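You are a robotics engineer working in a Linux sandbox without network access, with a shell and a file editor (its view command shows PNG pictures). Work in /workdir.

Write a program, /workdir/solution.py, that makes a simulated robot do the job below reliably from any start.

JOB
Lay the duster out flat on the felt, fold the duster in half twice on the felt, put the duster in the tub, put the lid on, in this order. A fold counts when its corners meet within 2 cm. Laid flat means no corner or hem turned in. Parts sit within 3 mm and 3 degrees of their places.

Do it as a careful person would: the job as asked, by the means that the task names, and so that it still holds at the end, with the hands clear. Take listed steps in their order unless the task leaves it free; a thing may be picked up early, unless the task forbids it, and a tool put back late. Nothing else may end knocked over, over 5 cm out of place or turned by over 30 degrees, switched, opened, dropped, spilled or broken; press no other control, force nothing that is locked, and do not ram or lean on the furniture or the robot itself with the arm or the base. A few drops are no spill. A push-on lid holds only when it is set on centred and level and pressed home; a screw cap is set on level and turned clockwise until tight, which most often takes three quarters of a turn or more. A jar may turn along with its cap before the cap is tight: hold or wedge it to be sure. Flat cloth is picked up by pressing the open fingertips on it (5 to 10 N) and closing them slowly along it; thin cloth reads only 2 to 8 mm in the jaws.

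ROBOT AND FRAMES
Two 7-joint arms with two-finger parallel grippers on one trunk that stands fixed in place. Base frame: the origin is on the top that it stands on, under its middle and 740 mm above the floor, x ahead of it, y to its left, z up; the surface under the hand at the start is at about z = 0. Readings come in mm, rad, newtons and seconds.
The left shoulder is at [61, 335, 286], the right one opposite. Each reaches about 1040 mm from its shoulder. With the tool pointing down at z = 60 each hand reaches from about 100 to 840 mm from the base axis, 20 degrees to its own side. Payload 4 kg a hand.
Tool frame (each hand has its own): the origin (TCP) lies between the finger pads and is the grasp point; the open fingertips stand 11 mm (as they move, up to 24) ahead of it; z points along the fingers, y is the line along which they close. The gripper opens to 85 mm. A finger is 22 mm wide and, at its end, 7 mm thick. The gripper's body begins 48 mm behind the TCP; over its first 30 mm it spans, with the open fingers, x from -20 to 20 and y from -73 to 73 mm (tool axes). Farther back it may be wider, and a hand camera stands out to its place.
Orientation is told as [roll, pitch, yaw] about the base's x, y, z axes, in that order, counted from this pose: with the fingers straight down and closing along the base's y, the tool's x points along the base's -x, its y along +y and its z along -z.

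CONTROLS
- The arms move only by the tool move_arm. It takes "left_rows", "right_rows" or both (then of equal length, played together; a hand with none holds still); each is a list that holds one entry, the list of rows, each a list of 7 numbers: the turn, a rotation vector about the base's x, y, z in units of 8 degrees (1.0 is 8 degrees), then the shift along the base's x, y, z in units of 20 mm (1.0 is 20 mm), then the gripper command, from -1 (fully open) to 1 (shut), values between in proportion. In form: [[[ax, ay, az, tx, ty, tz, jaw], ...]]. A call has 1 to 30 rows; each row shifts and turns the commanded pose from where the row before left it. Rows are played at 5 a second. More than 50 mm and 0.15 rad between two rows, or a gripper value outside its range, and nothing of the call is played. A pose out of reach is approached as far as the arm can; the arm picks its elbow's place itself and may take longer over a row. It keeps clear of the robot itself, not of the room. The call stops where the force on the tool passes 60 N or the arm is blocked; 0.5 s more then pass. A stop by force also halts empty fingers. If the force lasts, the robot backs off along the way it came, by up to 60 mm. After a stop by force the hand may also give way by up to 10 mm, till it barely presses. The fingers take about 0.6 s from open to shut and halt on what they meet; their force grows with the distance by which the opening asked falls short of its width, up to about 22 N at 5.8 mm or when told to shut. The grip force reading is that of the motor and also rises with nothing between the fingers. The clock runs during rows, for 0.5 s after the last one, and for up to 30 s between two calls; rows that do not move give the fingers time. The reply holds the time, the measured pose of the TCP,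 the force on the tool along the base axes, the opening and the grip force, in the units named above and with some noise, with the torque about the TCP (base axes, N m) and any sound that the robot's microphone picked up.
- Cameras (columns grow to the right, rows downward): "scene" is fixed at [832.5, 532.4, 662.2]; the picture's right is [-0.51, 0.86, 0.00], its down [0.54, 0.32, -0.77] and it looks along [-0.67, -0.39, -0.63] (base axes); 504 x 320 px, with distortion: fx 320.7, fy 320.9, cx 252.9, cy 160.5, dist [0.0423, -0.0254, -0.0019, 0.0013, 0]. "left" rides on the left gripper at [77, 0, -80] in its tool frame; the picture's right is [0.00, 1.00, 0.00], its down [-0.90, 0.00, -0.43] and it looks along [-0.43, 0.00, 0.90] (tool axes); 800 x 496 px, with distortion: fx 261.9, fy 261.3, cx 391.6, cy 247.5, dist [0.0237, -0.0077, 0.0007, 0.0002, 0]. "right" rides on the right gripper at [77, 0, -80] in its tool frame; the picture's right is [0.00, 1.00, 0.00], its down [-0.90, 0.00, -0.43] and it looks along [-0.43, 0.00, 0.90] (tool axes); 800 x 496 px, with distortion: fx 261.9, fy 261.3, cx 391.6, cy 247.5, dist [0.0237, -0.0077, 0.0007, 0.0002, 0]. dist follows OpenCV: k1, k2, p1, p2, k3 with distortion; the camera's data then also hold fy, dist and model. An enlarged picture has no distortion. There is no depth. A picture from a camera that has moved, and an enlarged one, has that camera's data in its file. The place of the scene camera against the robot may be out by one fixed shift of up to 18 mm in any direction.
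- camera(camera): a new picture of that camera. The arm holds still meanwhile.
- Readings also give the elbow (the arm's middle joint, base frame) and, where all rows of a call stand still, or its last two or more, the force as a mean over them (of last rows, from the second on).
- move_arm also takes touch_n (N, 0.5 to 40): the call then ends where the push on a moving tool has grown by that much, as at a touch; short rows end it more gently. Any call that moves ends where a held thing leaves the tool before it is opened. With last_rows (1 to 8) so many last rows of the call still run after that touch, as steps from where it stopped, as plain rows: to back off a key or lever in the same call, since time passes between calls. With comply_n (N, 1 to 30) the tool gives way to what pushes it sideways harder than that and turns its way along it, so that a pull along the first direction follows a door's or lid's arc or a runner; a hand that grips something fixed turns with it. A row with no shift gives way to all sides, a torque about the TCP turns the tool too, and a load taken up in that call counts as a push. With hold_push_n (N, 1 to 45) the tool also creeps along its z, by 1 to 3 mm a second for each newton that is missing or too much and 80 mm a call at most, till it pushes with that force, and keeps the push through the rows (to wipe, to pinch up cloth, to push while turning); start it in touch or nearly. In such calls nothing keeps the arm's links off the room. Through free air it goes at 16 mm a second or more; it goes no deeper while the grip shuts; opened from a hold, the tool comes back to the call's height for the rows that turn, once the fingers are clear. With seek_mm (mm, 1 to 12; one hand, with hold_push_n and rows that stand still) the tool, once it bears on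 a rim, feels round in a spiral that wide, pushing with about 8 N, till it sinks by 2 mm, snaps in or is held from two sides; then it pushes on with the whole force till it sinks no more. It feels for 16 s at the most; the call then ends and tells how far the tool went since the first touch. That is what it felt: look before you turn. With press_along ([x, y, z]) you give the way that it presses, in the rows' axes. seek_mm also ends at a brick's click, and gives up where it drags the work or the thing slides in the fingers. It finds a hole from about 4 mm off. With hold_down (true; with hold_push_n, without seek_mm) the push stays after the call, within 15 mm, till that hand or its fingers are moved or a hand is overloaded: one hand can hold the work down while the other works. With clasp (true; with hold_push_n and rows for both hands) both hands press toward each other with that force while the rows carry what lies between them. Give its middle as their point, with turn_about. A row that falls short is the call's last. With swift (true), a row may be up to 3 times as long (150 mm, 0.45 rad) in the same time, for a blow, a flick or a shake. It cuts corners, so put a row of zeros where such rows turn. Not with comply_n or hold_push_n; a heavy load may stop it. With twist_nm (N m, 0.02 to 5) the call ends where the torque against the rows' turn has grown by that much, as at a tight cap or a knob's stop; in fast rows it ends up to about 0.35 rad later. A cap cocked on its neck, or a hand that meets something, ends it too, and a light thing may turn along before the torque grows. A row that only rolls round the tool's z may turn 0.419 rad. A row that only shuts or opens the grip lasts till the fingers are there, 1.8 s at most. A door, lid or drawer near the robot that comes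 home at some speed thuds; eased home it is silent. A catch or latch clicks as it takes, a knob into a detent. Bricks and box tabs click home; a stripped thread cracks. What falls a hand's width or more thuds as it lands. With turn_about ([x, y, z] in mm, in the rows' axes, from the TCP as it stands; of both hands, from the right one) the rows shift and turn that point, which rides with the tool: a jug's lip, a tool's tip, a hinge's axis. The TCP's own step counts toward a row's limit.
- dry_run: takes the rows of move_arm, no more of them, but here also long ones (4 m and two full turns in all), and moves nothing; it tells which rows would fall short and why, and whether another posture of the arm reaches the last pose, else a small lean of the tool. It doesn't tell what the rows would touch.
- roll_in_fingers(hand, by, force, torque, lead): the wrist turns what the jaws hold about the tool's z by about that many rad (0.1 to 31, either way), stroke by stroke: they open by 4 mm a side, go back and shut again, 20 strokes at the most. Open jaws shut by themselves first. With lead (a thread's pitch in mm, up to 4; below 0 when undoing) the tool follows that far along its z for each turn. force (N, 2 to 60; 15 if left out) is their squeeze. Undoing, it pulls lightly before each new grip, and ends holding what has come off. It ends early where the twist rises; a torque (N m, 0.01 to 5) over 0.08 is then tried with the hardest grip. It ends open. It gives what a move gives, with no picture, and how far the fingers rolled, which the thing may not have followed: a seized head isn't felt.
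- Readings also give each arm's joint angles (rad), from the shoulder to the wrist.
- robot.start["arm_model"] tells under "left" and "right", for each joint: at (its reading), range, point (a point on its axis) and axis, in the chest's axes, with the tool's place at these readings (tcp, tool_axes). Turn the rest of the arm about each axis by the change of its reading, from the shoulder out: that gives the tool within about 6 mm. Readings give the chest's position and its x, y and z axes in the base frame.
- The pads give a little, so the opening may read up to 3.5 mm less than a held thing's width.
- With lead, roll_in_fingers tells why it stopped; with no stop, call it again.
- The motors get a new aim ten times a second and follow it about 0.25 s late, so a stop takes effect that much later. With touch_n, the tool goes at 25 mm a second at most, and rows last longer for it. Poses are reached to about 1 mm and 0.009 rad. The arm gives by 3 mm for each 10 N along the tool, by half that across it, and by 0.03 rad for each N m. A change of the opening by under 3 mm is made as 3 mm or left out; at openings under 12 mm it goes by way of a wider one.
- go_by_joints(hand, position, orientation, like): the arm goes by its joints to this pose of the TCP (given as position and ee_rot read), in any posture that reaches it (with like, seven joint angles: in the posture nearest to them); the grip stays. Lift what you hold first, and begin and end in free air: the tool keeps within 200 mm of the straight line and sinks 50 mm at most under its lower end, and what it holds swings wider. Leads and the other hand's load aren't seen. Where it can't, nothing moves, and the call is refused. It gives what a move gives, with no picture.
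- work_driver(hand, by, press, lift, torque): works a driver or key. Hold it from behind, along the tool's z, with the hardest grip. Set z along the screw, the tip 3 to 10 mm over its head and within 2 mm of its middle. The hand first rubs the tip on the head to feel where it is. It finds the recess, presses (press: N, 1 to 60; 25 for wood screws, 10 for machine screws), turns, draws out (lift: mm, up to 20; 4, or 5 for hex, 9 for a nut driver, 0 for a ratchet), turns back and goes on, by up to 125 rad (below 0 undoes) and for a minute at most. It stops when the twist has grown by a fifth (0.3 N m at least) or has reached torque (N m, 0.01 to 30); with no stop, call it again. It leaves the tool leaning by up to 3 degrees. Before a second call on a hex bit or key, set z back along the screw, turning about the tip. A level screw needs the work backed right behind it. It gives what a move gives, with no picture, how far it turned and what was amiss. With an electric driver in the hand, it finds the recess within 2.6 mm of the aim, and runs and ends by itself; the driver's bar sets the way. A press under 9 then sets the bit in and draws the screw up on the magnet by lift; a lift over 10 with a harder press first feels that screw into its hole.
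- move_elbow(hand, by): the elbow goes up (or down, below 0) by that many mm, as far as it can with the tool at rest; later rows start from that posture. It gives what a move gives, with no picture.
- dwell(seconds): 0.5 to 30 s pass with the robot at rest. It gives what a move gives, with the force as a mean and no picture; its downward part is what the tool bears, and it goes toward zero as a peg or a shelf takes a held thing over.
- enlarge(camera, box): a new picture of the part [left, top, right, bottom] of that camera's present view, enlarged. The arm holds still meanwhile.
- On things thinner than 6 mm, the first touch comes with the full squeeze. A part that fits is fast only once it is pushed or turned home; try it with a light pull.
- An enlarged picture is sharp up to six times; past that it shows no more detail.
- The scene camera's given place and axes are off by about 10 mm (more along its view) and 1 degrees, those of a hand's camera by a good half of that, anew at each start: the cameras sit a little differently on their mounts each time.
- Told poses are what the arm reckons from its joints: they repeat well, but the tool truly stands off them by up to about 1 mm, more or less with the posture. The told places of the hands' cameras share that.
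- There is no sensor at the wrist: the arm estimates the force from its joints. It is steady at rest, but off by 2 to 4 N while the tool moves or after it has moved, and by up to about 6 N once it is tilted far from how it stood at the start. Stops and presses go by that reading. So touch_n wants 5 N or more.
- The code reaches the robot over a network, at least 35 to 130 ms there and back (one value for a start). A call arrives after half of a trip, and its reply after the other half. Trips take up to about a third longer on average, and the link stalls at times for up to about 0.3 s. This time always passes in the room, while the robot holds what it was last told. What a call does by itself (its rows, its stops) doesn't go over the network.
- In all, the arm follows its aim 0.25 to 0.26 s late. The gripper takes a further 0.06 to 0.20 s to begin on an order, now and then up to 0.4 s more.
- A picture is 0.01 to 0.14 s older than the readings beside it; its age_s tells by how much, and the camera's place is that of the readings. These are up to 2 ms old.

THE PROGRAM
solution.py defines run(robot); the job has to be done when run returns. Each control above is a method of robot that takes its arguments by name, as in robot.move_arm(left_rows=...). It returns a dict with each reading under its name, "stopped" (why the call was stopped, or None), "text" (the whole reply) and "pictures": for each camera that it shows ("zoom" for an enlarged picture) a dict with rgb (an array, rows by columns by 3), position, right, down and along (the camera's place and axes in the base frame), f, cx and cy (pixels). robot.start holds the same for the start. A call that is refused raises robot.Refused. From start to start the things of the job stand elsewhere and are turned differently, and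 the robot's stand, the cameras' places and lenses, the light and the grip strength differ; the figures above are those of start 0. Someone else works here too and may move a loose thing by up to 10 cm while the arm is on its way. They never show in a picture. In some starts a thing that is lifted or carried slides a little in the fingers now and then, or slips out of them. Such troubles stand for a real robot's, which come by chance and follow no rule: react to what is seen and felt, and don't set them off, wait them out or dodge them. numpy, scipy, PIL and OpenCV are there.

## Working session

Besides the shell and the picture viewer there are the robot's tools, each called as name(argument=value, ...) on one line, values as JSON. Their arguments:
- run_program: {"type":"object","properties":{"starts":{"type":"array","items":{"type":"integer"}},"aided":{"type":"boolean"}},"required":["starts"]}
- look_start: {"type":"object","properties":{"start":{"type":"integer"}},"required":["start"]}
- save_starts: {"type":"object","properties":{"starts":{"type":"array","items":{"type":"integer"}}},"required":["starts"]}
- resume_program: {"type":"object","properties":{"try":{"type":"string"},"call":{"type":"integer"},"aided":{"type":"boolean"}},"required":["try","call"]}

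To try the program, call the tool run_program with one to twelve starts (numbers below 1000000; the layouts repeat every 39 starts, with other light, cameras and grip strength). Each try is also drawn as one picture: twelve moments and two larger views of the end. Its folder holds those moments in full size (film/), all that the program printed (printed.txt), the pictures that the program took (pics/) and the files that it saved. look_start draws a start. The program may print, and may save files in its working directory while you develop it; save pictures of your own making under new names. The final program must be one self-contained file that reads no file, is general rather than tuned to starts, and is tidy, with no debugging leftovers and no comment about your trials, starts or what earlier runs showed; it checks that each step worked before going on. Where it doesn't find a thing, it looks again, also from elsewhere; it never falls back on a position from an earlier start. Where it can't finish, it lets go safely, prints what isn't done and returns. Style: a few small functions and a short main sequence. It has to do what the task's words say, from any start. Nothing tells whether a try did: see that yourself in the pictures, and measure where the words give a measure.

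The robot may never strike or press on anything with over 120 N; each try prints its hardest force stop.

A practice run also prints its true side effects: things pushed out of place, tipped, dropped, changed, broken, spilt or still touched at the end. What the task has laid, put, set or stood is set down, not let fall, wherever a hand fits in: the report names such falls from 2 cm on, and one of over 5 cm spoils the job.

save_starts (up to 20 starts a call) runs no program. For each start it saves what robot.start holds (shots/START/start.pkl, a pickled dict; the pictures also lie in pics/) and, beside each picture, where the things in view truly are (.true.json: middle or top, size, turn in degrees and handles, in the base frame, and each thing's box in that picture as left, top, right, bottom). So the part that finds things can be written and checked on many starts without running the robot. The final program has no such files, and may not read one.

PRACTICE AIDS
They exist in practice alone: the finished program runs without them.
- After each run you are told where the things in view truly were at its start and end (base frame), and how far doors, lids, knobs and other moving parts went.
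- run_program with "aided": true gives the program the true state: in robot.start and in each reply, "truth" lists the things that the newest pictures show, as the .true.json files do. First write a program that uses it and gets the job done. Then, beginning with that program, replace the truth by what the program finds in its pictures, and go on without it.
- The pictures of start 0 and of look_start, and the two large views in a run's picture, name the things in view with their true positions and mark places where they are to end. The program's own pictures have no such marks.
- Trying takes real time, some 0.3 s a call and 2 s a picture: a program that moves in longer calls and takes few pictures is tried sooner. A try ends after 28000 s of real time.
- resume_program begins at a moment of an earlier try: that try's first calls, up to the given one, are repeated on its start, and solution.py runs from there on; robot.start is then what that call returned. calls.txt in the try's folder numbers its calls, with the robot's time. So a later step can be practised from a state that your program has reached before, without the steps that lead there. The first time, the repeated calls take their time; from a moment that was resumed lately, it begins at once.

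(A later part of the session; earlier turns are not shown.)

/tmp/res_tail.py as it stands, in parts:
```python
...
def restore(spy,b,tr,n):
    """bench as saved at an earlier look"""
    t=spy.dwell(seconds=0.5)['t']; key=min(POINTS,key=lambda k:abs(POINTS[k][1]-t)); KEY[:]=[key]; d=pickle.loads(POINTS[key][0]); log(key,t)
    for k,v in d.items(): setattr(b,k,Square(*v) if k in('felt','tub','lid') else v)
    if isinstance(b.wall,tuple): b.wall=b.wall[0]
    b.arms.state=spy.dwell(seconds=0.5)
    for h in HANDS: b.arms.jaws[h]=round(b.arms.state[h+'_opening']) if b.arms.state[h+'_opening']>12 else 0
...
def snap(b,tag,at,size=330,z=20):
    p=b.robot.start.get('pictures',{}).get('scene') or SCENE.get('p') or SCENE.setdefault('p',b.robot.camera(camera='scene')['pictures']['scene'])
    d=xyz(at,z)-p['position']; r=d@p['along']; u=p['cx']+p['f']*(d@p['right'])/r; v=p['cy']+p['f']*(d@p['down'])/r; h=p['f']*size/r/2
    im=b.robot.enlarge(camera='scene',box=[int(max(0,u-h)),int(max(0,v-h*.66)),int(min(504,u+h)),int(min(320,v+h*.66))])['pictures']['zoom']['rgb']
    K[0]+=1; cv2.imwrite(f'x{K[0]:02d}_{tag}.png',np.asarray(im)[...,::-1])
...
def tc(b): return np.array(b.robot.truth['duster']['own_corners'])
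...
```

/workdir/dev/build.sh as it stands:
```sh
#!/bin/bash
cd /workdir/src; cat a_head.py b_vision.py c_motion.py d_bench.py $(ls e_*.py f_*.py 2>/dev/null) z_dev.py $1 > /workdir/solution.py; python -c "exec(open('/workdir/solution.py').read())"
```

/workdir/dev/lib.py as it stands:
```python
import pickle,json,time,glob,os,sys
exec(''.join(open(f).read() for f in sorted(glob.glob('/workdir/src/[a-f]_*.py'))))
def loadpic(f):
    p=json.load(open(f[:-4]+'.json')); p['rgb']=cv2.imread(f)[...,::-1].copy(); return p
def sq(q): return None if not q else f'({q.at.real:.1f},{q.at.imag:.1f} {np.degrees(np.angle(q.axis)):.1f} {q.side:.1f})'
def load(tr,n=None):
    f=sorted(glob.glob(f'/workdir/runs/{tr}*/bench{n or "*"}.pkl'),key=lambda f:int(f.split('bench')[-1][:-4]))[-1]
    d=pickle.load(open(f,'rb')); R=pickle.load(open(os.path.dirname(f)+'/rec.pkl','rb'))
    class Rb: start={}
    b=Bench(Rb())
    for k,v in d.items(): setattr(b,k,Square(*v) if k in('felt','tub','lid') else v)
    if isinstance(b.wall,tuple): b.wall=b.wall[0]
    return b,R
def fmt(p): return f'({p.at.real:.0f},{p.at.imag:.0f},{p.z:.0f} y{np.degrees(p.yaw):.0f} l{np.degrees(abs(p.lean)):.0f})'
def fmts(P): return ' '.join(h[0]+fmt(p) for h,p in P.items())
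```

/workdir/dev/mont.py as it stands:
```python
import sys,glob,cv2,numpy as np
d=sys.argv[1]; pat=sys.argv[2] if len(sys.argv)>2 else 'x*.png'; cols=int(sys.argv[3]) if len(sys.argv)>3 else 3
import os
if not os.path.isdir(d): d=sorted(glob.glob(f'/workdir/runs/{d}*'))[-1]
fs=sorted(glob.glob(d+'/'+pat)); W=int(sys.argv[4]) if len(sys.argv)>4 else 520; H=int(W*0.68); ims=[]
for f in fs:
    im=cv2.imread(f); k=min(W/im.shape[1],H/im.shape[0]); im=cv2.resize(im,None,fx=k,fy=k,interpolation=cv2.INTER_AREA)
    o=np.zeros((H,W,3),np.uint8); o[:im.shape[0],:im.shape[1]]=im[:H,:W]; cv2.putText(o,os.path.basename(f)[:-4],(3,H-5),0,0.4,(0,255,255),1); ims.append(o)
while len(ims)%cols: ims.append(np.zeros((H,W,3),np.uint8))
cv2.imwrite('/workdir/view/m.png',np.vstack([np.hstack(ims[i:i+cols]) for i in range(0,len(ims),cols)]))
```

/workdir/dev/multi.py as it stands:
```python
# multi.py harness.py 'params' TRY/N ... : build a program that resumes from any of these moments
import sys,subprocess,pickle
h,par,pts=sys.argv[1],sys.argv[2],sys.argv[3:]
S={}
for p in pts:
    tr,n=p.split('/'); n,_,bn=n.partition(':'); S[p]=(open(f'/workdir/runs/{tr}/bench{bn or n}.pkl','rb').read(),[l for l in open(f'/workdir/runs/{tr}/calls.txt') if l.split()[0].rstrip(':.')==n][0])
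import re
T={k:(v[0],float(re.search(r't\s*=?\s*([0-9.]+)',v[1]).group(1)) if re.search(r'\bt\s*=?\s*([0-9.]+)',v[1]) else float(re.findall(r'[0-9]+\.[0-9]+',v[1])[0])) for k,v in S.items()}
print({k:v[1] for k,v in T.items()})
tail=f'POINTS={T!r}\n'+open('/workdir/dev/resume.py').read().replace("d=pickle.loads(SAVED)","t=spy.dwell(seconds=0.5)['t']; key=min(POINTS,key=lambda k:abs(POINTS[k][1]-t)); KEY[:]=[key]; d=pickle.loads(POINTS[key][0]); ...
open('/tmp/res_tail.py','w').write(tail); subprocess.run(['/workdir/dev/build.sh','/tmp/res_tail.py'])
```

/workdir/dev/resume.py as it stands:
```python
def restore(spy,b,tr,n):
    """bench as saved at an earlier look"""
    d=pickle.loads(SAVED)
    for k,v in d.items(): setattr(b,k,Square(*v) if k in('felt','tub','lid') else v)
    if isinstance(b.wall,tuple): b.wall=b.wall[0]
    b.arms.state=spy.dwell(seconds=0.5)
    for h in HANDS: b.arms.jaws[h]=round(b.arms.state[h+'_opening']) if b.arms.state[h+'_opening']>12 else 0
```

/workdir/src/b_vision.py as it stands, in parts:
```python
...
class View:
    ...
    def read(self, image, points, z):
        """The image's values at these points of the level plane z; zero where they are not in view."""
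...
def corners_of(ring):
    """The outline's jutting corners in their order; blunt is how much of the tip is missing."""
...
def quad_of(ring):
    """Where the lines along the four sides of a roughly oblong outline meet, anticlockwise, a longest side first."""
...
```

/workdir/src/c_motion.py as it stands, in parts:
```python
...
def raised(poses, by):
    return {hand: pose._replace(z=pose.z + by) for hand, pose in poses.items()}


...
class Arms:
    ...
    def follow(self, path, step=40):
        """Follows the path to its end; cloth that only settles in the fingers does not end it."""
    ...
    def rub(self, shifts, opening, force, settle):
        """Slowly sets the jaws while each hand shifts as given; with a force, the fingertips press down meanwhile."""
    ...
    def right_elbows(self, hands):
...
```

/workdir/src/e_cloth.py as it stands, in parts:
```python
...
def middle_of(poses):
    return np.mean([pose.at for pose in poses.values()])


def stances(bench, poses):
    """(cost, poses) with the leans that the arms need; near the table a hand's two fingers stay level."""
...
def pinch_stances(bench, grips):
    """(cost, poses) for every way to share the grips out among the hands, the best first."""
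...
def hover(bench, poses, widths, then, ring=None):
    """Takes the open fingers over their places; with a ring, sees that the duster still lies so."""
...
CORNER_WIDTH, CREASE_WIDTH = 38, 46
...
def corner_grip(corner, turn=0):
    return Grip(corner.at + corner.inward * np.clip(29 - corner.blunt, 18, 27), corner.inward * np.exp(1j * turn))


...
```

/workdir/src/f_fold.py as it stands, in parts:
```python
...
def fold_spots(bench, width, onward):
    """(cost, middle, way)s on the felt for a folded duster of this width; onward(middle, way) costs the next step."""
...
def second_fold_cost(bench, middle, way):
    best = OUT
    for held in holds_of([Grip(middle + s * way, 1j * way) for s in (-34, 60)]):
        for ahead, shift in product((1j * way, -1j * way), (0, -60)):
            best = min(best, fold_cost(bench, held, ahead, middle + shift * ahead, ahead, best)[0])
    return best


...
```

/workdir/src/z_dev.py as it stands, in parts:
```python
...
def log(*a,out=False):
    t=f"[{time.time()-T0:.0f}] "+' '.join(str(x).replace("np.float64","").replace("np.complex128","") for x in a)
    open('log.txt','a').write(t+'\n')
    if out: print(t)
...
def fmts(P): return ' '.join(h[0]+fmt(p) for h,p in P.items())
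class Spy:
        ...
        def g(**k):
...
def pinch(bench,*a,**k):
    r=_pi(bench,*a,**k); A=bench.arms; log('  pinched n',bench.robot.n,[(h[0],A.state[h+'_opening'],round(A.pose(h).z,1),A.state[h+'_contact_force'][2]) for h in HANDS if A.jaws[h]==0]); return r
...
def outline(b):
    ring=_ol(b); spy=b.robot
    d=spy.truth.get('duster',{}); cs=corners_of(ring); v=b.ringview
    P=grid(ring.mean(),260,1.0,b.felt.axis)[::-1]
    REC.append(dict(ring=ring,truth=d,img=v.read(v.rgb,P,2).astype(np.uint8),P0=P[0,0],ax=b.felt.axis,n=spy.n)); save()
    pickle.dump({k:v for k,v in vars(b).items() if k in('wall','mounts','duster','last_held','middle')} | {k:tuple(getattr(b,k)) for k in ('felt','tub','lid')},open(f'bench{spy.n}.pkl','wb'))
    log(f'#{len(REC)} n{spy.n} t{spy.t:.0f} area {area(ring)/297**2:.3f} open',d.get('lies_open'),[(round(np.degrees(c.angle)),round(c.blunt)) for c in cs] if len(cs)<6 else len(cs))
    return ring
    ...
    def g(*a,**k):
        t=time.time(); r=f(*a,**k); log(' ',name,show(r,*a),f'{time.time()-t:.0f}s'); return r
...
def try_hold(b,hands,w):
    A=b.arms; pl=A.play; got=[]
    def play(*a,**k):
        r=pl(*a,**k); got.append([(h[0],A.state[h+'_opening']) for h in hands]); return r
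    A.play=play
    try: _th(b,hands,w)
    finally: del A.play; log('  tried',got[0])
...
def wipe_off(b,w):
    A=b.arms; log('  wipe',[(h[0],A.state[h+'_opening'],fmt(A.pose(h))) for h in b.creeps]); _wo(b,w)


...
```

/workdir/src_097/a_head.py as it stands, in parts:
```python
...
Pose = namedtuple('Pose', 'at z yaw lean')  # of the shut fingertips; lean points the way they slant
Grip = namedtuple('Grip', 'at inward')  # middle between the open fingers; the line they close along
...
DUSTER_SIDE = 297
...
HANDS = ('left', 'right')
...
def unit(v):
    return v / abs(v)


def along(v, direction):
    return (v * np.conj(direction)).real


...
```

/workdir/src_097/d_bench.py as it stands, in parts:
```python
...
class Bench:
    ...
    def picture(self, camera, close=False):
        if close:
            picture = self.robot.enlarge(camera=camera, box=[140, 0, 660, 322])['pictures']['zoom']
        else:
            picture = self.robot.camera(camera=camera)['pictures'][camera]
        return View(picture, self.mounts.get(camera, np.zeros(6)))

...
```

```bash
cd /workdir; cat > dev/g1.py <<'E'
ZIG=((100,288),(-15,231),(-110,128),(-60,92))
def zig_plan(b,ring):
    q=quad_of(ring); cs=corners_of(ring); best=(99,)
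    spots=fold_spots(b, DUSTER_SIDE, lambda *spot: second_fold_cost(b, *spot))[:25]
    for k in range(4):
        a,c=np.roll(q,-k)[:2]; ahead=-1j*unit(c-a)
        C=[min(cs,key=lambda x:abs(x.at-p)) for p in (a,c)]; grips=[corner_grip(x) for x in C]
        for cost,held in pinch_stances(b,grips)[:4]:
            for sc,middle,way in spots:
                if along(way,ahead)<-0.1 or cost+sc>best[0]: continue
                turn=np.angle(way/ahead); end=middle+way*43; worst=0; path=[]
                for s,z in ZIG+((0,2),):
                    cc,poses=stances(b,{h:Pose(end+way*s+(p.at-middle_of(held))*np.exp(1j*turn),z,p.yaw+turn,0j) for h,p in held.items()})
                    worst=max(worst,cc); path.append(poses)
                    if cost+sc+worst>best[0]: break
                tot=cost+sc+worst+abs(turn)/2
                if tot<best[0]: best=tot,held,grips,C,ahead,middle,way,path
    return best
def zig(b,ring,film=True):
    A=b.arms
    tot,held,grips,C,ahead,middle,way,path=zig_plan(b,ring); log('zig',round(tot,1),fmts(held),'->',fmts(path[-1]),out=True)
    P0=tc(b)@[1,1j,0]; hi=[int(np.argmin(abs(P0-c.at))) for c in C]
    ti=[[j for j in ((i+1)%4,(i-1)%4) if j not in hi][0] for i in hi]
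    log('seen-true',[np.round(c.at-P0[i]) for c,i in zip(C,hi)],out=True)
    hover(b,held,[CORNER_WIDTH]*2,path)
    pinch(b,held,7,[g.inward*(CORNER_WIDTH/2-2) for g in grips])
    now=A.poses(held); offs={h:(now[h].at-P0[i])/ahead for h,i in zip(held,hi)}; log('offs',{h:np.round(o) for h,o in offs.items()},out=True)
    try_hold(b,list(held),CORNER_WIDTH)
    turn=np.angle(way/ahead)
    def at(s,z,share=1):
        m=middle_of(now); to=m+(middle+way*(43+s)-m)*share
        return stances(b,{h:Pose(to+(p.at-m)*np.exp(1j*turn*share),z,held[h].yaw+turn*share,0j) for h,p in now.items()})[1]
    A.follow([at(100,140,0),at(100,285,0.3),at(100,316,0.65),at(100,316)]); A.right_elbows(HANDS)
    def st(tag,z=60):
        snap(b,tag,middle+22-28j,480,z); Q=tc(b); Z=(Q@[1,1j,0]-middle)/way; log(tag,[(round(Z[i].real),round(Z[i].imag),int(Q[i,2])) for i in hi+ti],out=True)
    st('hang',150)
    A.follow([at(*x) for x in ZIG[:3]],25); st('L')
    A.follow([at(*ZIG[3])],25); st('look')
    for h in held: b.picture(h)
    T=(tc(b)@[1,1j,0])[ti]; w=-1j*unit(T[1]-T[0]); w*=np.sign(along(w,way)); log('tail turn',round(np.degrees(np.angle(w/way)),1),'len',round(abs(T[1]-T[0])),out=True)
    def fin(s,z): return stances(b,{h:Pose(t+w*(offs[h]+s),z,held[h].yaw+np.angle(w/ahead),0j) for h,t in zip(held,T)})[1]
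    A.follow([fin(-30,62),fin(-6,28),fin(3,14),fin(0,2)],20); st('down',10)
    wipe_off(b,CORNER_WIDTH+6); st('free',10)
    b.duster=middle; ring=b.outline(); Q=tc(b); Z=Q@[1,1j,0]
    log('RESULT',[(np.round((Z[i]-Z[j])/w),int(Q[i,2]),int(Q[j,2])) for i,j in zip(hi,ti)],out=True)
    return ring,-w
def test(spy,b):
    restore(spy,b,0,0); ring=b.outline(); zig(b,ring)
E
python dev/multi.py g1.py '' 098_start61/129 098_start44/171 097_start14/123 098_start41/298
```

```text
{'098_start61/129': 244.4, '098_start44/171': 320.9, '097_start14/123': 224.1, '098_start41/298': 514.2}
```

resume_program(try="098_start61", call=129, aided=true)

```text
start 61: the program ran to its end; ended at 300 s after 32 calls; force stops 0; side effects: none; picture: runs/101_start61/film.png
truly, at the start (base frame, mm): duster middle [190.0, 95.0, 16.0], its own corners [[292.0, 111.0, 1.0], [260.0, 24.0, 6.0], [116.0, 127.0, 1.0], [179.0, 187.0, 1.0]], 27% lying open; felt top [474.0, 276.0, 0.0], turned 45.0 degrees; duster tub top [773.0, 429.0, 4.0], turned 51.0 degrees; tub middle [773.0, 429.0, 25.0], turned 51.0 degrees; tub lid middle [538.0, 570.0, 17.0], turned -167.0 degrees
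truly, at the end (base frame, mm): duster middle [433.0, 240.0, 4.0], its own corners [[458.0, 402.0, 1.0], [454.0, 397.0, 2.0], [523.0, 147.0, 1.0], [530.0, 115.0, 1.0]], 46% lying open; felt top [474.0, 276.0, 0.0], turned 45.0 degrees; duster tub top [773.0, 429.0, 4.0], turned 51.0 degrees; tub middle [773.0, 429.0, 25.0], turned 51.0 degrees; tub lid middle [538.0, 570.0, 17.0], turned -167.0 degrees
[380] zig 3.4 r(521,96,0 y-162 l0) l(647,316,0 y-256 l0) -> r(510,127,2 y-117 l0) l(447,373,2 y-212 l0)
[380] seen-true [(-0+3j), (-1+1j)]
[414] offs {'right': (-40+41j), 'left': (-30-29j)}
[428] hang [(143, -101, 303), (153, 114, 308), (126, -132, 67), (133, 146, 63)]
[438] L [(-69, -102, 114), (-58, 115, 120), (55, -139, 1), (56, 147, 1)]
[442] look [(-20, -102, 76), (-7, 114, 84), (55, -139, 1), (55, 147, 1)]
[445] tail turn 0.1 len 286
[453] down [(17, -95, 1), (31, 124, 1), (53, -140, 1), (55, 147, 2)]
[467] free [(60, -111, 1), (57, 148, 2), (58, -144, 1), (62, 152, 1)]
[472] RESULT [((2+33j), 1, 1), ((-5-4j), 2, 1)]
[472] end t 299.9 calls 32 [(0.95), (0.45)]
```

```bash
cd /workdir; python dev/mont.py runs/101_start61 'x*.png' 3 530; cp view/m.png view/a.png; PACK=1 W=500 C=2 python dev/rec.py 101 61:1-2; ls runs/101_start61/pics; cat runs/101_start61/log.txt
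```

```text
157_zoom.json
157_zoom.png
163_zoom.json
163_zoom.png
177_scene.json
177_scene.png
178_zoom.json
178_zoom.png
180_zoom.json
180_zoom.png
182_zoom.json
182_zoom.png
183_right.json
183_right.png
184_left.json
184_left.png
186_zoom.json
186_zoom.png
189_zoom.json
189_zoom.png
193_zoom.json
193_zoom.png
[366] 1 LONG dwell 245.6
[366] 098_start61/129 245.6
[370] #1 n5 t249 area 0.953 open 0.96 [(92, 3), (96, -1), (86, 4), (95, 1)]
[380]   fold_spots 63 best 0.6 10s
[380] zig 3.4 r(521,96,0 y-162 l0) l(647,316,0 y-256 l0) -> r(510,127,2 y-117 l0) l(447,373,2 y-212 l0)
[380] seen-true [(-0+3j), (-1+1j)]
[389] 7 LONG move_arm 14.5
[414]   pinched n 14 [('l', 2.0, (1.2), 6.9), ('r', 2.0, (1.1), 9.6)]
[414] offs {'right': (-40+41j), 'left': (-30-29j)}
[417]   tried [('r', 2.0), ('l', 2.0)]
[428] hang [(143, -101, 303), (153, 114, 308), (126, -132, 67), (133, 146, 63)]
[438] L [(-69, -102, 114), (-58, 115, 120), (55, -139, 1), (56, 147, 1)]
[442] look [(-20, -102, 76), (-7, 114, 84), (55, -139, 1), (55, 147, 1)]
[445] tail turn 0.1 len 286
[453] down [(17, -95, 1), (31, 124, 1), (53, -140, 1), (55, 147, 2)]
[453]   wipe [('r', 2.0, '(476,148,3 y-117 l0)'), ('l', 2.0, '(430,360,2 y-211 l0)')]
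[467] free [(60, -111, 1), (57, 148, 2), (58, -144, 1), (62, 152, 1)]
[472] #2 n32 t300 area 0.449 open 0.46 [(91, 1), (96, 1), (88, 1), (77, 3)]
[472] RESULT [((2+33j), 1, 1), ((-5-4j), 2, 1)]
[472] end t 299.9 calls 32 [(0.95), (0.45)]
```

View /workdir/view/a.png

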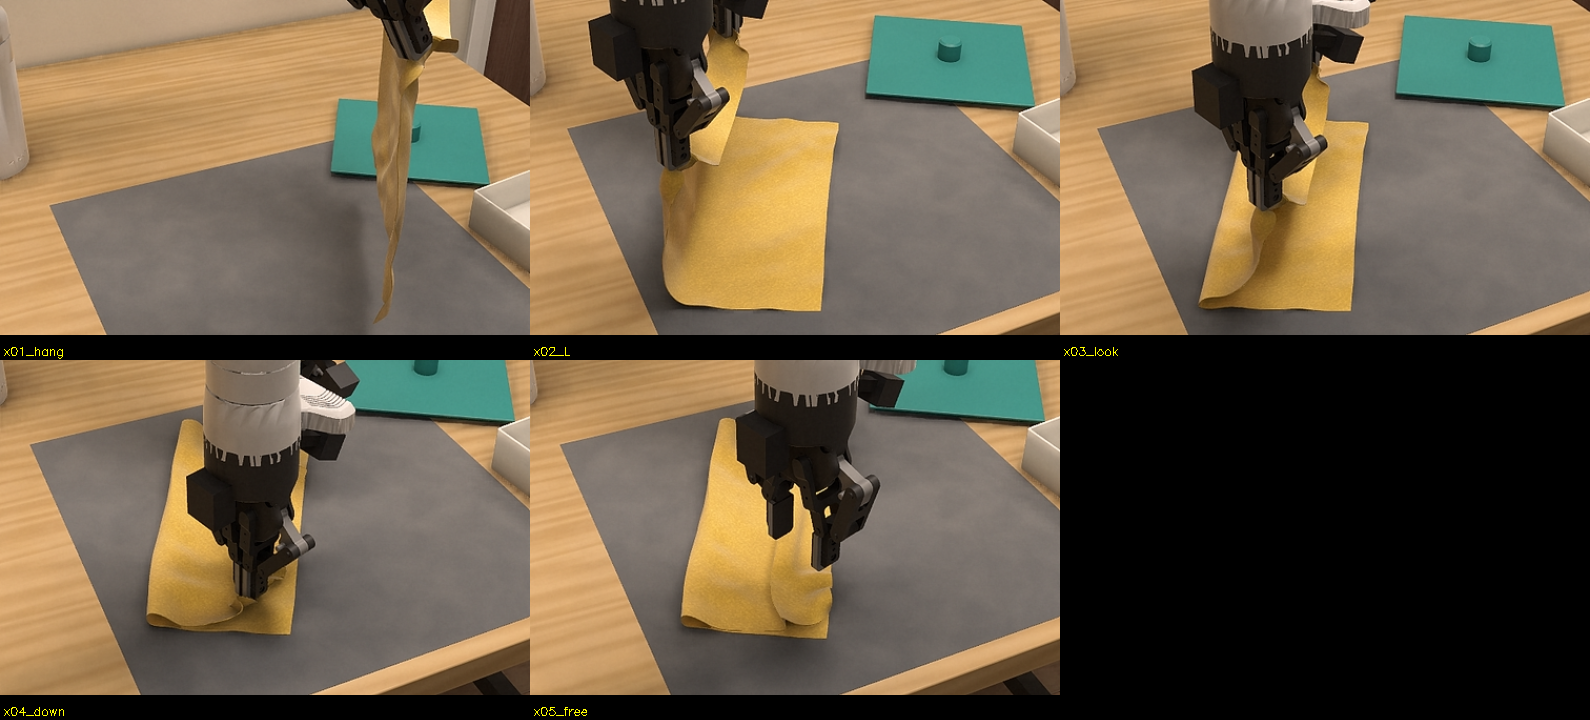

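View /workdir/view/m.png

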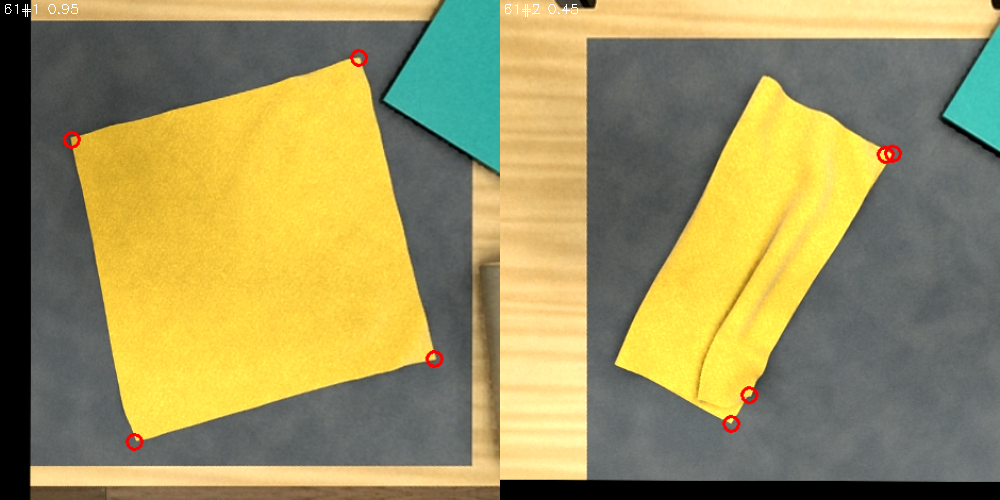

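```bash
cd /workdir; cat > dev/g1.py <<'E'
W=34; IN=13; SIDE=10; LEN=284; F=7
def zig_stops(): 
    e=LEN-148
    return ((84,LEN+22),(-30,LEN-35),(-e+6,e+8),(-e+55,e-22))
def zig_plan(b,ring,width,ways=None):
    q=quad_of(ring); cs=corners_of(ring); best=(99,)
    spots=fold_spots(b, width, (lambda *spot: second_fold_cost(b, *spot)) if width>200 else lambda *s:0)[:25 if width>200 else 200]
    for k in range(4):
        a,c=np.roll(q,-k)[:2]; e=unit(c-a); ahead=-1j*e
        if abs(abs(c-a)-width)>40: continue
        C=[min(cs,key=lambda x:abs(x.at-p)).at for p in (a,c)]
        grips=[Grip(p+u*(SIDE+W/2)-ahead*IN,u) for p,u in zip(C,(e,-e))]
        for cost,held in pinch_stances(b,grips)[:4]:
            for sc,middle,way in spots:
                if along(way,ahead)<-0.1 or cost+sc>best[0]: continue
                turn=np.angle(way/ahead); end=middle+way*(74-IN); worst=0; path=[]
                for s,z in zig_stops()+((0,2),):
                    cc,poses=stances(b,{h:Pose(end+way*s+(p.at-middle_of(held))*np.exp(1j*turn),z,p.yaw+turn,0j) for h,p in held.items()})
                    worst=max(worst,cc); path.append(poses)
                    if cost+sc+worst>best[0]: break
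                tot=cost+sc+worst+abs(turn)/2
                if tot<best[0]: best=tot,held,grips,C,ahead,middle,way,path
    return best
def zig(b,ring,width=297):
    A=b.arms; ZIG=zig_stops()
    tot,held,grips,C,ahead,middle,way,path=zig_plan(b,ring,width); log('zig',round(tot,1),fmts(held),'->',fmts(path[-1]),out=True)
    P0=tc(b)@[1,1j,0]; hi=[int(np.argmin(abs(P0-c))) for c in C]
    ti=[[j for j in ((i+1)%4,(i-1)%4) if j not in hi][0] for i in hi]
    log('seen-true',[np.round(c-P0[i]) for c,i in zip(C,hi)],out=True)
    hover(b,held,[W]*2,path)
    pinch(b,held,F,[g.inward*(W/2-2) for g in grips])
    now=A.poses(held); offs={h:(now[h].at-c)/ahead for h,c in zip(held,C)}; log('offs',{h:np.round(o) for h,o in offs.items()},out=True)
    try_hold(b,list(held),W)
    turn=np.angle(way/ahead)
    def at(s,z,share=1):
        m=middle_of(now); to=m+(middle+way*(74-IN+s)-m)*share
        return stances(b,{h:Pose(to+(p.at-m)*np.exp(1j*turn*share),z,held[h].yaw+turn*share,0j) for h,p in now.items()})[1]
    s0,top=ZIG[0]
    A.follow([at(s0,140,0),at(s0,top-20,0.3),at(s0,top,0.65),at(s0,top)]); A.right_elbows(HANDS)
    def st(tag,z=60):
        snap(b,tag,middle+22-28j,480,z); Q=tc(b); Z=(Q@[1,1j,0]-middle)/way; log(tag,[(round(Z[i].real),round(Z[i].imag),int(Q[i,2])) for i in hi+ti],out=True)
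    st('hang',150)
    A.follow([at(*x) for x in ZIG[1:3]],25); st('L')
    A.follow([at(*ZIG[3])],25); st('look')
    for h in held: b.picture(h)
    T=(tc(b)@[1,1j,0])[ti]; w=-1j*unit(T[1]-T[0]); w*=np.sign(along(w,way)); log('tail turn',round(np.degrees(np.angle(w/way)),1),'len',round(abs(T[1]-T[0])),out=True)
    def fin(s,z): return stances(b,{h:Pose(t+w*(offs[h]+s),z,held[h].yaw+np.angle(w/ahead),0j) for h,t in zip(held,T)})[1]
    A.follow([fin(-35,70),fin(-6,28),fin(2,12),fin(0,2)],20); st('down',10)
    wipe_off(b,W+6); st('free',10)
    b.duster=middle; ring=b.outline(); Q=tc(b); Z=Q@[1,1j,0]
    log('RESULT',[(np.round((Z[i]-Z[j])/w),int(Q[i,2]),int(Q[j,2])) for i,j in zip(hi,ti)],out=True)
    return ring,-w
def test(spy,b):
    restore(spy,b,0,0); ring=b.outline(); zig(b,ring)
E
python dev/multi.py g1.py '' 098_start61/129 098_start44/171 097_start14/123 098_start41/298
```

```text
{'098_start61/129': 244.4, '098_start44/171': 320.9, '097_start14/123': 224.1, '098_start41/298': 514.2}
```

resume_program(try="098_start61", call=129, aided=true)

```text
start 61: the program ran to its end; ended at 290 s after 28 calls; force stops 0; side effects: none; picture: runs/102_start61/film.png
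truly, at the start (base frame, mm): duster middle [190.0, 95.0, 16.0], its own corners [[292.0, 111.0, 1.0], [260.0, 24.0, 6.0], [116.0, 127.0, 1.0], [179.0, 187.0, 1.0]], 27% lying open; felt top [474.0, 276.0, 0.0], turned 45.0 degrees; duster tub top [773.0, 429.0, 4.0], turned 51.0 degrees; tub middle [773.0, 429.0, 25.0], turned 51.0 degrees; tub lid middle [538.0, 570.0, 17.0], turned -167.0 degrees
truly, at the end (base frame, mm): duster middle [402.0, 226.0, 3.0], its own corners [[430.0, 384.0, 1.0], [439.0, 383.0, 3.0], [512.0, 108.0, 1.0], [488.0, 94.0, 1.0]], 50% lying open; felt top [474.0, 276.0, 0.0], turned 45.0 degrees; duster tub top [773.0, 429.0, 4.0], turned 51.0 degrees; tub middle [773.0, 429.0, 25.0], turned 51.0 degrees; tub lid middle [538.0, 570.0, 17.0], turned -167.0 degrees
[13] zig 3.4 r(532,101,0 y-209 l0) l(648,306,0 y-209 l0) -> r(526,140,2 y-165 l0) l(466,369,2 y-165 l0)
[13] seen-true [(1+3j), (-1+1j)]
[33] offs {'right': (-12+43j), 'left': (-11-39j)}
[46] hang [(165, -104, 298), (156, 117, 297), (111, -130, 52), (101, 151, 47)]
[54] L [(-57, -104, 129), (-57, 117, 135), (13, -141, 1), (29, 142, 2)]
[58] look [(-6, -104, 98), (-8, 118, 105), (13, -141, 1), (29, 142, 2)]
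[61] tail turn -3.1 len 284
[69] down [(18, -113, 2), (29, 119, 2), (13, -143, 1), (30, 140, 3)]
[83] free [(39, -146, 1), (39, 139, 3), (12, -153, 1), (31, 142, 1)]
[87] RESULT [((26+9j), 1, 1), ((9-3j), 3, 1)]
[87] end t 289.3 calls 28 [(0.95), (0.49)]
```

```bash
cd /workdir; cat > dev/see.sh <<'E'
#!/bin/bash
# see.sh RUN_DIR_PREFIX : snaps + outlines in one picture
cd /workdir; d=$(ls -d runs/$1*|head -1); s=${d##*start}
python dev/mont.py $d 'x*.png' ${C:-3} ${W:-530}; cp view/m.png view/a.png
n=$(python -c "import pickle;print(len(pickle.load(open('$d/rec.pkl','rb'))))")
PACK=1 W=400 C=4 python dev/rec.py $1 $s:${2:-1}-$n
python - <<'P'
import cv2,numpy as np
a,b=cv2.imread('view/a.png'),cv2.imread('view/m.png'); w=max(a.shape[1],b.shape[1])
cv2.imwrite('view/m.png',np.vstack([np.pad(x,((0,0),(0,w-x.shape[1]),(0,0))) for x in (a,b)]))
P
E
bash dev/see.sh 102
```

```text
(no output)
```

View /workdir/view/m.png

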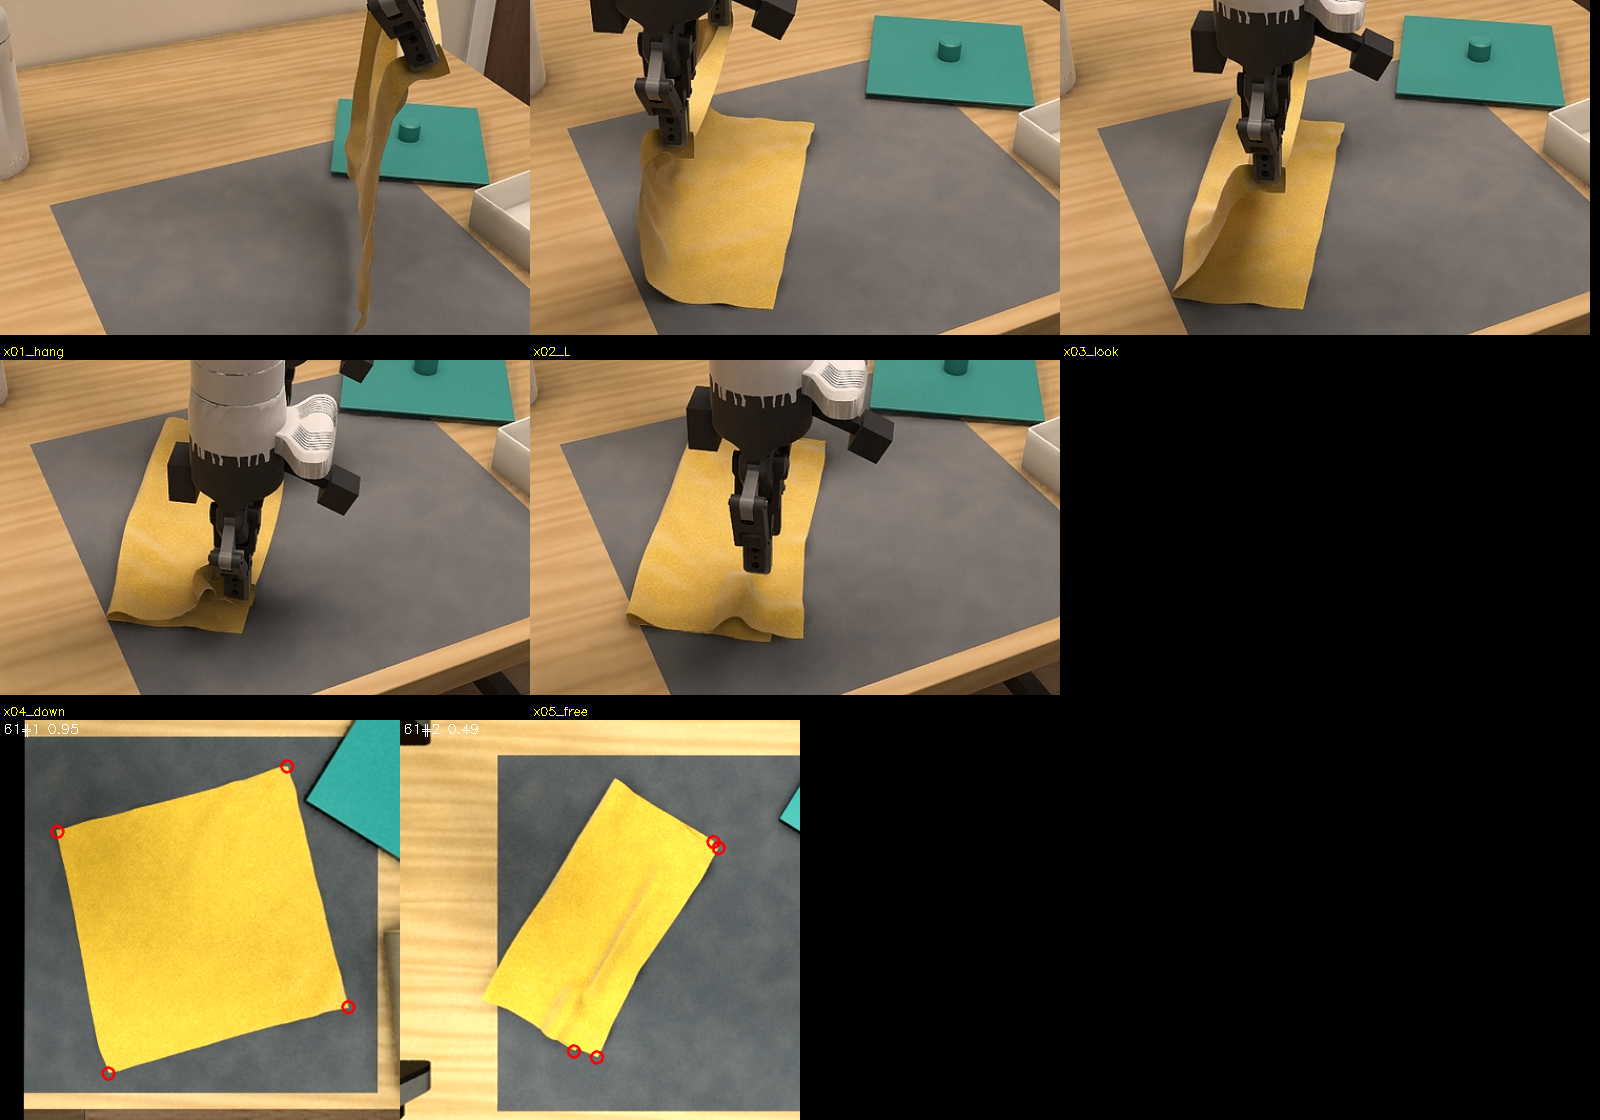

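```bash
cd /workdir; python - <<'E'
s=open('dev/g1.py').read()
s=s.replace("return ((84,LEN+22),(-30,LEN-35),(-e+6,e+8),(-e+55,e-22))","return ((110,LEN+22),(20,LEN-35),(-70,e+25),(-110,e-30))")
s=s.replace("    A.follow([at(*x) for x in ZIG[1:3]],25); st('L')\n    A.follow([at(*ZIG[3])],25); st('look')","    A.follow([at(*x) for x in ZIG[1:4]],25); st('look')")
s=s.replace("A.follow([fin(-35,70),fin(-6,28),fin(2,12),fin(0,2)],20); st('down',10)\n    wipe_off(b,W+6); st('free',10)",
"""A.follow([fin(-95,82),fin(-55,55)],20); st('arc',10); A.follow([fin(-20,25),fin(0,8),fin(0,2)],20); st('down',10)
    held=A.poses(b.creeps); A.rub({h:-1.47*b.creeps[h]*np.exp(1j*p.yaw) for h,p in held.items()},W+6,5,3); st('wiped',10)
    A.follow([raised(A.poses(held),70)],25); st('free',10)""")
s=s.replace("snap(b,tag,middle+22-28j,480,z)","snap(b,tag,middle+22-28j,400,z)")
open('dev/g1.py','w').write(s)
E
python dev/multi.py g1.py '' 098_start61/129 098_start44/171 097_start14/123 098_start41/298
```

```text
{'098_start61/129': 244.4, '098_start44/171': 320.9, '097_start14/123': 224.1, '098_start41/298': 514.2}
```

resume_program(try="098_start61", call=129, aided=true)

```text
start 61: the program ran to its end; ended at 293 s after 29 calls; force stops 0; side effects: none; picture: runs/103_start61/film.png
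truly, at the start (base frame, mm): duster middle [190.0, 95.0, 16.0], its own corners [[292.0, 111.0, 1.0], [260.0, 24.0, 6.0], [116.0, 127.0, 1.0], [179.0, 187.0, 1.0]], 27% lying open; felt top [474.0, 276.0, 0.0], turned 45.0 degrees; duster tub top [773.0, 429.0, 4.0], turned 51.0 degrees; tub middle [773.0, 429.0, 25.0], turned 51.0 degrees; tub lid middle [538.0, 570.0, 17.0], turned -167.0 degrees
truly, at the end (base frame, mm): duster middle [436.0, 249.0, 4.0], its own corners [[489.0, 405.0, 1.0], [466.0, 402.0, 3.0], [515.0, 164.0, 2.0], [525.0, 117.0, 1.0]], 49% lying open; felt top [474.0, 276.0, 0.0], turned 45.0 degrees; duster tub top [773.0, 429.0, 4.0], turned 51.0 degrees; tub middle [773.0, 429.0, 25.0], turned 51.0 degrees; tub lid middle [538.0, 570.0, 17.0], turned -167.0 degrees
[15] zig 3.4 r(532,101,0 y-209 l0) l(648,306,0 y-209 l0) -> r(526,140,2 y-165 l0) l(466,369,2 y-165 l0)
[15] seen-true [(1+3j), (-1+1j)]
[34] offs {'right': (-13+43j), 'left': (-11-39j)}
[47] hang [(190, -102, 298), (183, 116, 296), (128, -126, 50), (126, 153, 48)]
[54] look [(-36, -104, 90), (-38, 117, 97), (54, -141, 1), (72, 142, 2)]
[57] tail turn -3.7 len 283
[61] arc [(5, -95, 37), (16, 119, 45), (54, -141, 1), (73, 142, 2)]
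[67] down [(56, -87, 1), (69, 117, 2), (55, -140, 1), (93, 139, 3)]
[77] wiped [(56, -89, 1), (71, 153, 1), (55, -140, 1), (93, 148, 1)]
[80] free [(56, -93, 2), (70, 150, 3), (54, -141, 1), (93, 147, 1)]
[85] RESULT [((-1+48j), 2, 1), ((-23+2j), 3, 1)]
[85] end t 292.8 calls 29 [(0.95), (0.48)]
```

```bash
cd /workdir; bash dev/see.sh 103 2
```

```text
(no output)
```

View /workdir/view/m.png

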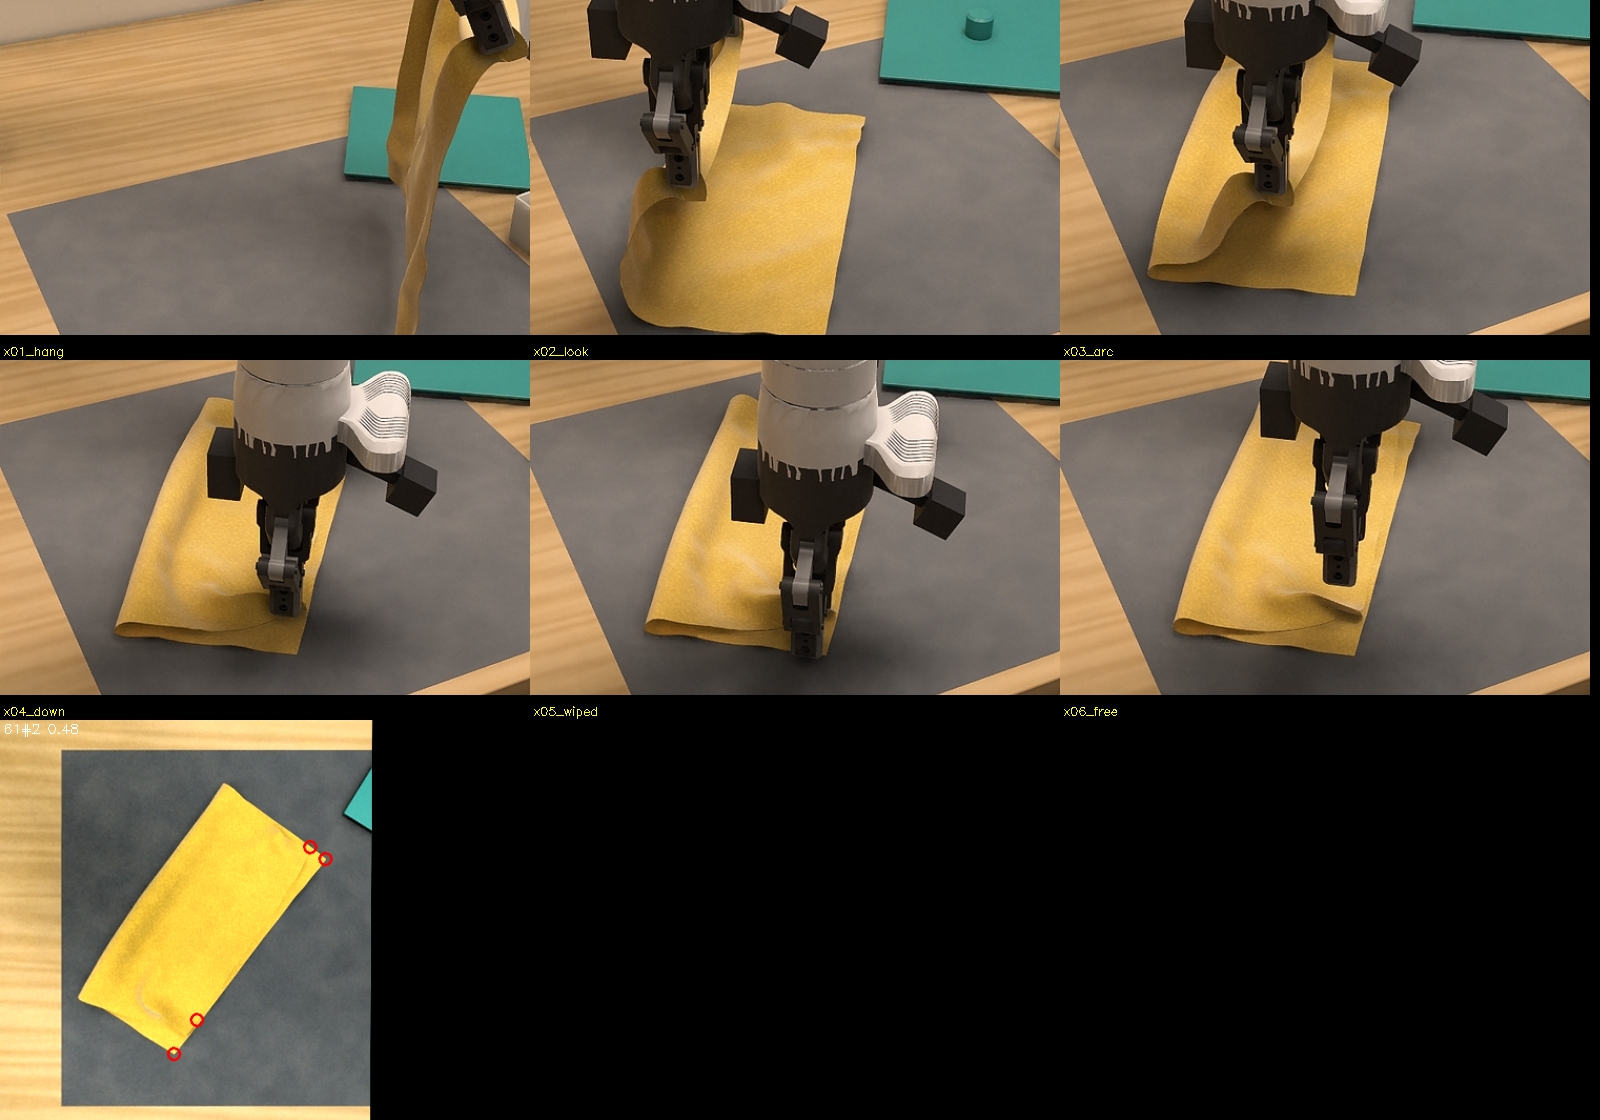

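```bash
cd /workdir; python dev/fa.py 097,098; grep -h "crease n" runs/098*/printed.txt | cut -c1-170
```

```text
097_start14 #8 shear    5 | across    5    8 | top longer   10    7 | z [1, 1, 1, 8] sides [286, 294, 292, 291]
097_start17 #18 shear   -2 | across   -3   -1 | top longer   11   11 | z [1, 6, 1, 4] sides [290, 292, 289, 285]
097_start21 #21 shear   -0 | across    8   -3 | top longer   11    2 | z [1, 3, 6, 26] sides [291, 281, 292, 279]
097_start6 #16 shear    7 | across   22   20 | top longer   47    7 | z [1, 3, 1, 1] sides [291, 289, 289, 293]
097_start9 #11 shear    2 | across   15   11 | top longer   15   -3 | z [1, 5, 1, 8] sides [292, 286, 290, 291]
098_start39 #20 shear    1 | across    0    0 | top longer  -10   -6 | z [1, 2, 1, 1] sides [290, 287, 292, 287]
098_start41 #14 shear    6 | across    5    4 | top longer    7   -3 | z [9, 13, 1, 10] sides [280, 290, 291, 288]
098_start44 #8 shear   14 | across   11   13 | top longer   -1   -5 | z [2, 4, 1, 1] sides [291, 284, 288, 293]
098_start44 #14 shear    6 | across   23   20 | top longer    6  -27 | z [5, 3, 5, 16] sides [285, 285, 290, 289]
098_start46 #12 shear    2 | across    2   -2 | top longer  -17  -11 | z [4, 12, 3, 4] sides [290, 282, 286, 289]
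098_start49 #10 shear  -12 | across  -17  -14 | top longer  -12    5 | z [1, 1, 1, 3] sides [289, 291, 285, 276]
098_start51 #10 shear   -0 | across  -10   -6 | top longer   15   20 | z [1, 1, 1, 3] sides [287, 291, 294, 286]
098_start51 #18 shear   -2 | across  -14  -13 | top longer   -7   11 | z [1, 4, 1, 7] sides [286, 289, 292, 280]
098_start53 #15 shear   10 | across   -4   13 | top longer   -6   25 | z [1, 4, 1, 1] sides [290, 291, 292, 289]
098_start55 #12 shear   -2 | across   12    6 | top longer    2   -3 | z [1, 10, 2, 14] sides [284, 286, 288, 286]
098_start56 #10 shear   18 | across    7    2 | top longer    3   -5 | z [1, 2, 2, 2] sides [289, 258, 282, 284]
098_start59 #14 shear   12 | across    8    1 | top longer   -3    2 | z [4, 11, 1, 11] sides [284, 284, 286, 277]
098_start60 #14 shear    1 | across   13    8 | top longer   13  -17 | z [1, 3, 10, 17] sides [287, 282, 273, 291]
098_start61 #6 shear   13 | across   12   14 | top longer   13   14 | z [1, 2, 1, 1] sides [281, 292, 292, 290]
098_start61 #16 shear  -18 | across   -9   -8 | top longer   -1  -11 | z [3, 5, 1, 1] sides [288, 287, 288, 286]
[1456]   crease n 449 [('l', 2.3, (0.24)), ('r', 5.3, (0.0))] [(-150, -124), (-144, 133), (140, -125), (146, 124)] turn -0.55
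[1605]   crease n 491 [('r', 2.3, (0.3)), ('l', 2.7, (0.13))] [(79, -111), (79, 115), (83, 96), (86, -111)] turn -0.53
[1028]   crease n 306 [('l', 2.7, (0.0)), ('r', 10.0, (0.0))] [(-146, 132), (-145, -121), (137, 132), (146, -120)] turn -0.55
[1129]   crease n 327 [('r', 2.4, (0.3)), ('l', 3.6, (0.13))] [(-86, -117), (-84, -116), (-77, 115), (-75, 118)] turn 0.05
[702]   crease n 179 [('l', 10.8, (0.24)), ('r', 5.9, (0.0))] [(-159, 130), (-145, -122), (136, 132), (151, -119)] turn -0.30
[1241]   crease n 343 [('l', 2.0, (0.24)), ('r', 2.0, (0.0))] [(-151, 134), (-141, -124), (139, 128), (147, -112)] turn 1.01
[977]   crease n 257 [('l', 10.9, (0.12)), ('r', 10.5, (0.36))] [(-150, 133), (-143, -115), (142, 135), (146, -119)] turn 0.98
[1090]   crease n 279 [('r', 3.5, (0.42)), ('l', 3.1, (0.13))] [(69, -111), (75, 118), (84, 121), (86, -113)] turn 0.01
[883]   crease n 204 [('r', 1.9, (0.0)), ('l', 1.9, (0.24))] [(-163, -112), (-148, 130), (129, -126), (140, 126)] turn 0.51
[976]   crease n 207 [('l', 2.3, (0.0)), ('r', 2.1, (0.0))] [(-153, -117), (-145, 111), (141, -128), (143, 125)] turn -0.24
[1113]   crease n 228 [('r', 2.7, (0.3)), ('l', 3.1, (0.13))] [(-93, 114), (-80, -117), (-66, 117), (-62, -119)] turn -0.05
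[1697]   crease n 371 [('l', 2.1, (0.0)), ('r', 2.1, (0.0))] [(-155, -113), (-141, 125), (138, -127), (150, 126)] turn -0.25
[1832]   crease n 392 [('r', 2.7, (0.3)), ('l', 2.7, (0.13))] [(-77, -90), (-74, -122), (-71, 135), (-70, 132)] turn -0.04
[886]   crease n 276 [('l', 3.0, (0.12)), ('r', 11.5, (0.12))] [(-151, 137), (-150, -120), (141, 123), (146, -118)] turn 0.98
[993]   crease n 297 [('r', 1.9, (0.3)), ('l', 1.9, (0.13))] [(39, 130), (73, -133), (73, -119), (81, 117)] turn 0.04
[953]   crease n 259 [('l', 2.0, (0.0)), ('r', 2.0, (0.0))] [(-150, 114), (-144, -118), (139, 128), (146, -116)] turn -0.53
[1067]   crease n 280 [('r', 2.5, (0.3)), ('l', 1.7, (0.13))] [(-76, -103), (-72, -106), (-72, 115), (-70, 132)] turn -0.01
[761]   crease n 211 [('l', 2.4, (0.24)), ('r', 2.4, (0.0))] [(-147, 128), (-119, -118), (144, 125), (149, -113)] turn -0.27
[878]   crease n 232 [('r', 3.1, (0.3)), ('l', 1.9, (0.13))] [(68, -128), (72, 132), (74, -103), (74, 118)] turn -0.49
[1051]   crease n 308 [('r', 3.2, (0.0)), ('l', 1.9, (0.24))] [(-163, 114), (-146, -114), (119, 113), (142, -107)] turn -0.49
[1153]   crease n 330 [('r', 2.9, (0.42)), ('l', 1.6, (0.13))] [(58, 129), (65, -112), (65, 109), (66, -133)] turn 0.00
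[1206]   crease n 335 [('l', 4.3, (0.0)), ('r', 2.0, (0.12))] [(-148, -116), (-143, 124), (141, -121), (142, 133)] turn 1.08
[1309]   crease n 356 [('r', 2.4, (0.3)), ('l', 1.5, (0.13))] [(59, 139), (78, 114), (80, -113), (90, -112)] turn 0.01
[555]   crease n 137 [('l', 2.0, (0.0)), ('r', 2.0, (0.0))] [(-161, 115), (-144, -120), (131, 130), (149, -128)] turn -0.79
[1506]   crease n 388 [('r', 2.0, (0.0)), ('l', 2.4, (0.0))] [(-161, 109), (-146, -116), (129, 122), (148, -130)] turn -0.62
[1627]   crease n 409 [('r', 2.8, (0.3)), ('l', 2.0, (0.13))] [(-81, -122), (-78, 117), (-75, 133), (-62, -132)] turn -0.04
```

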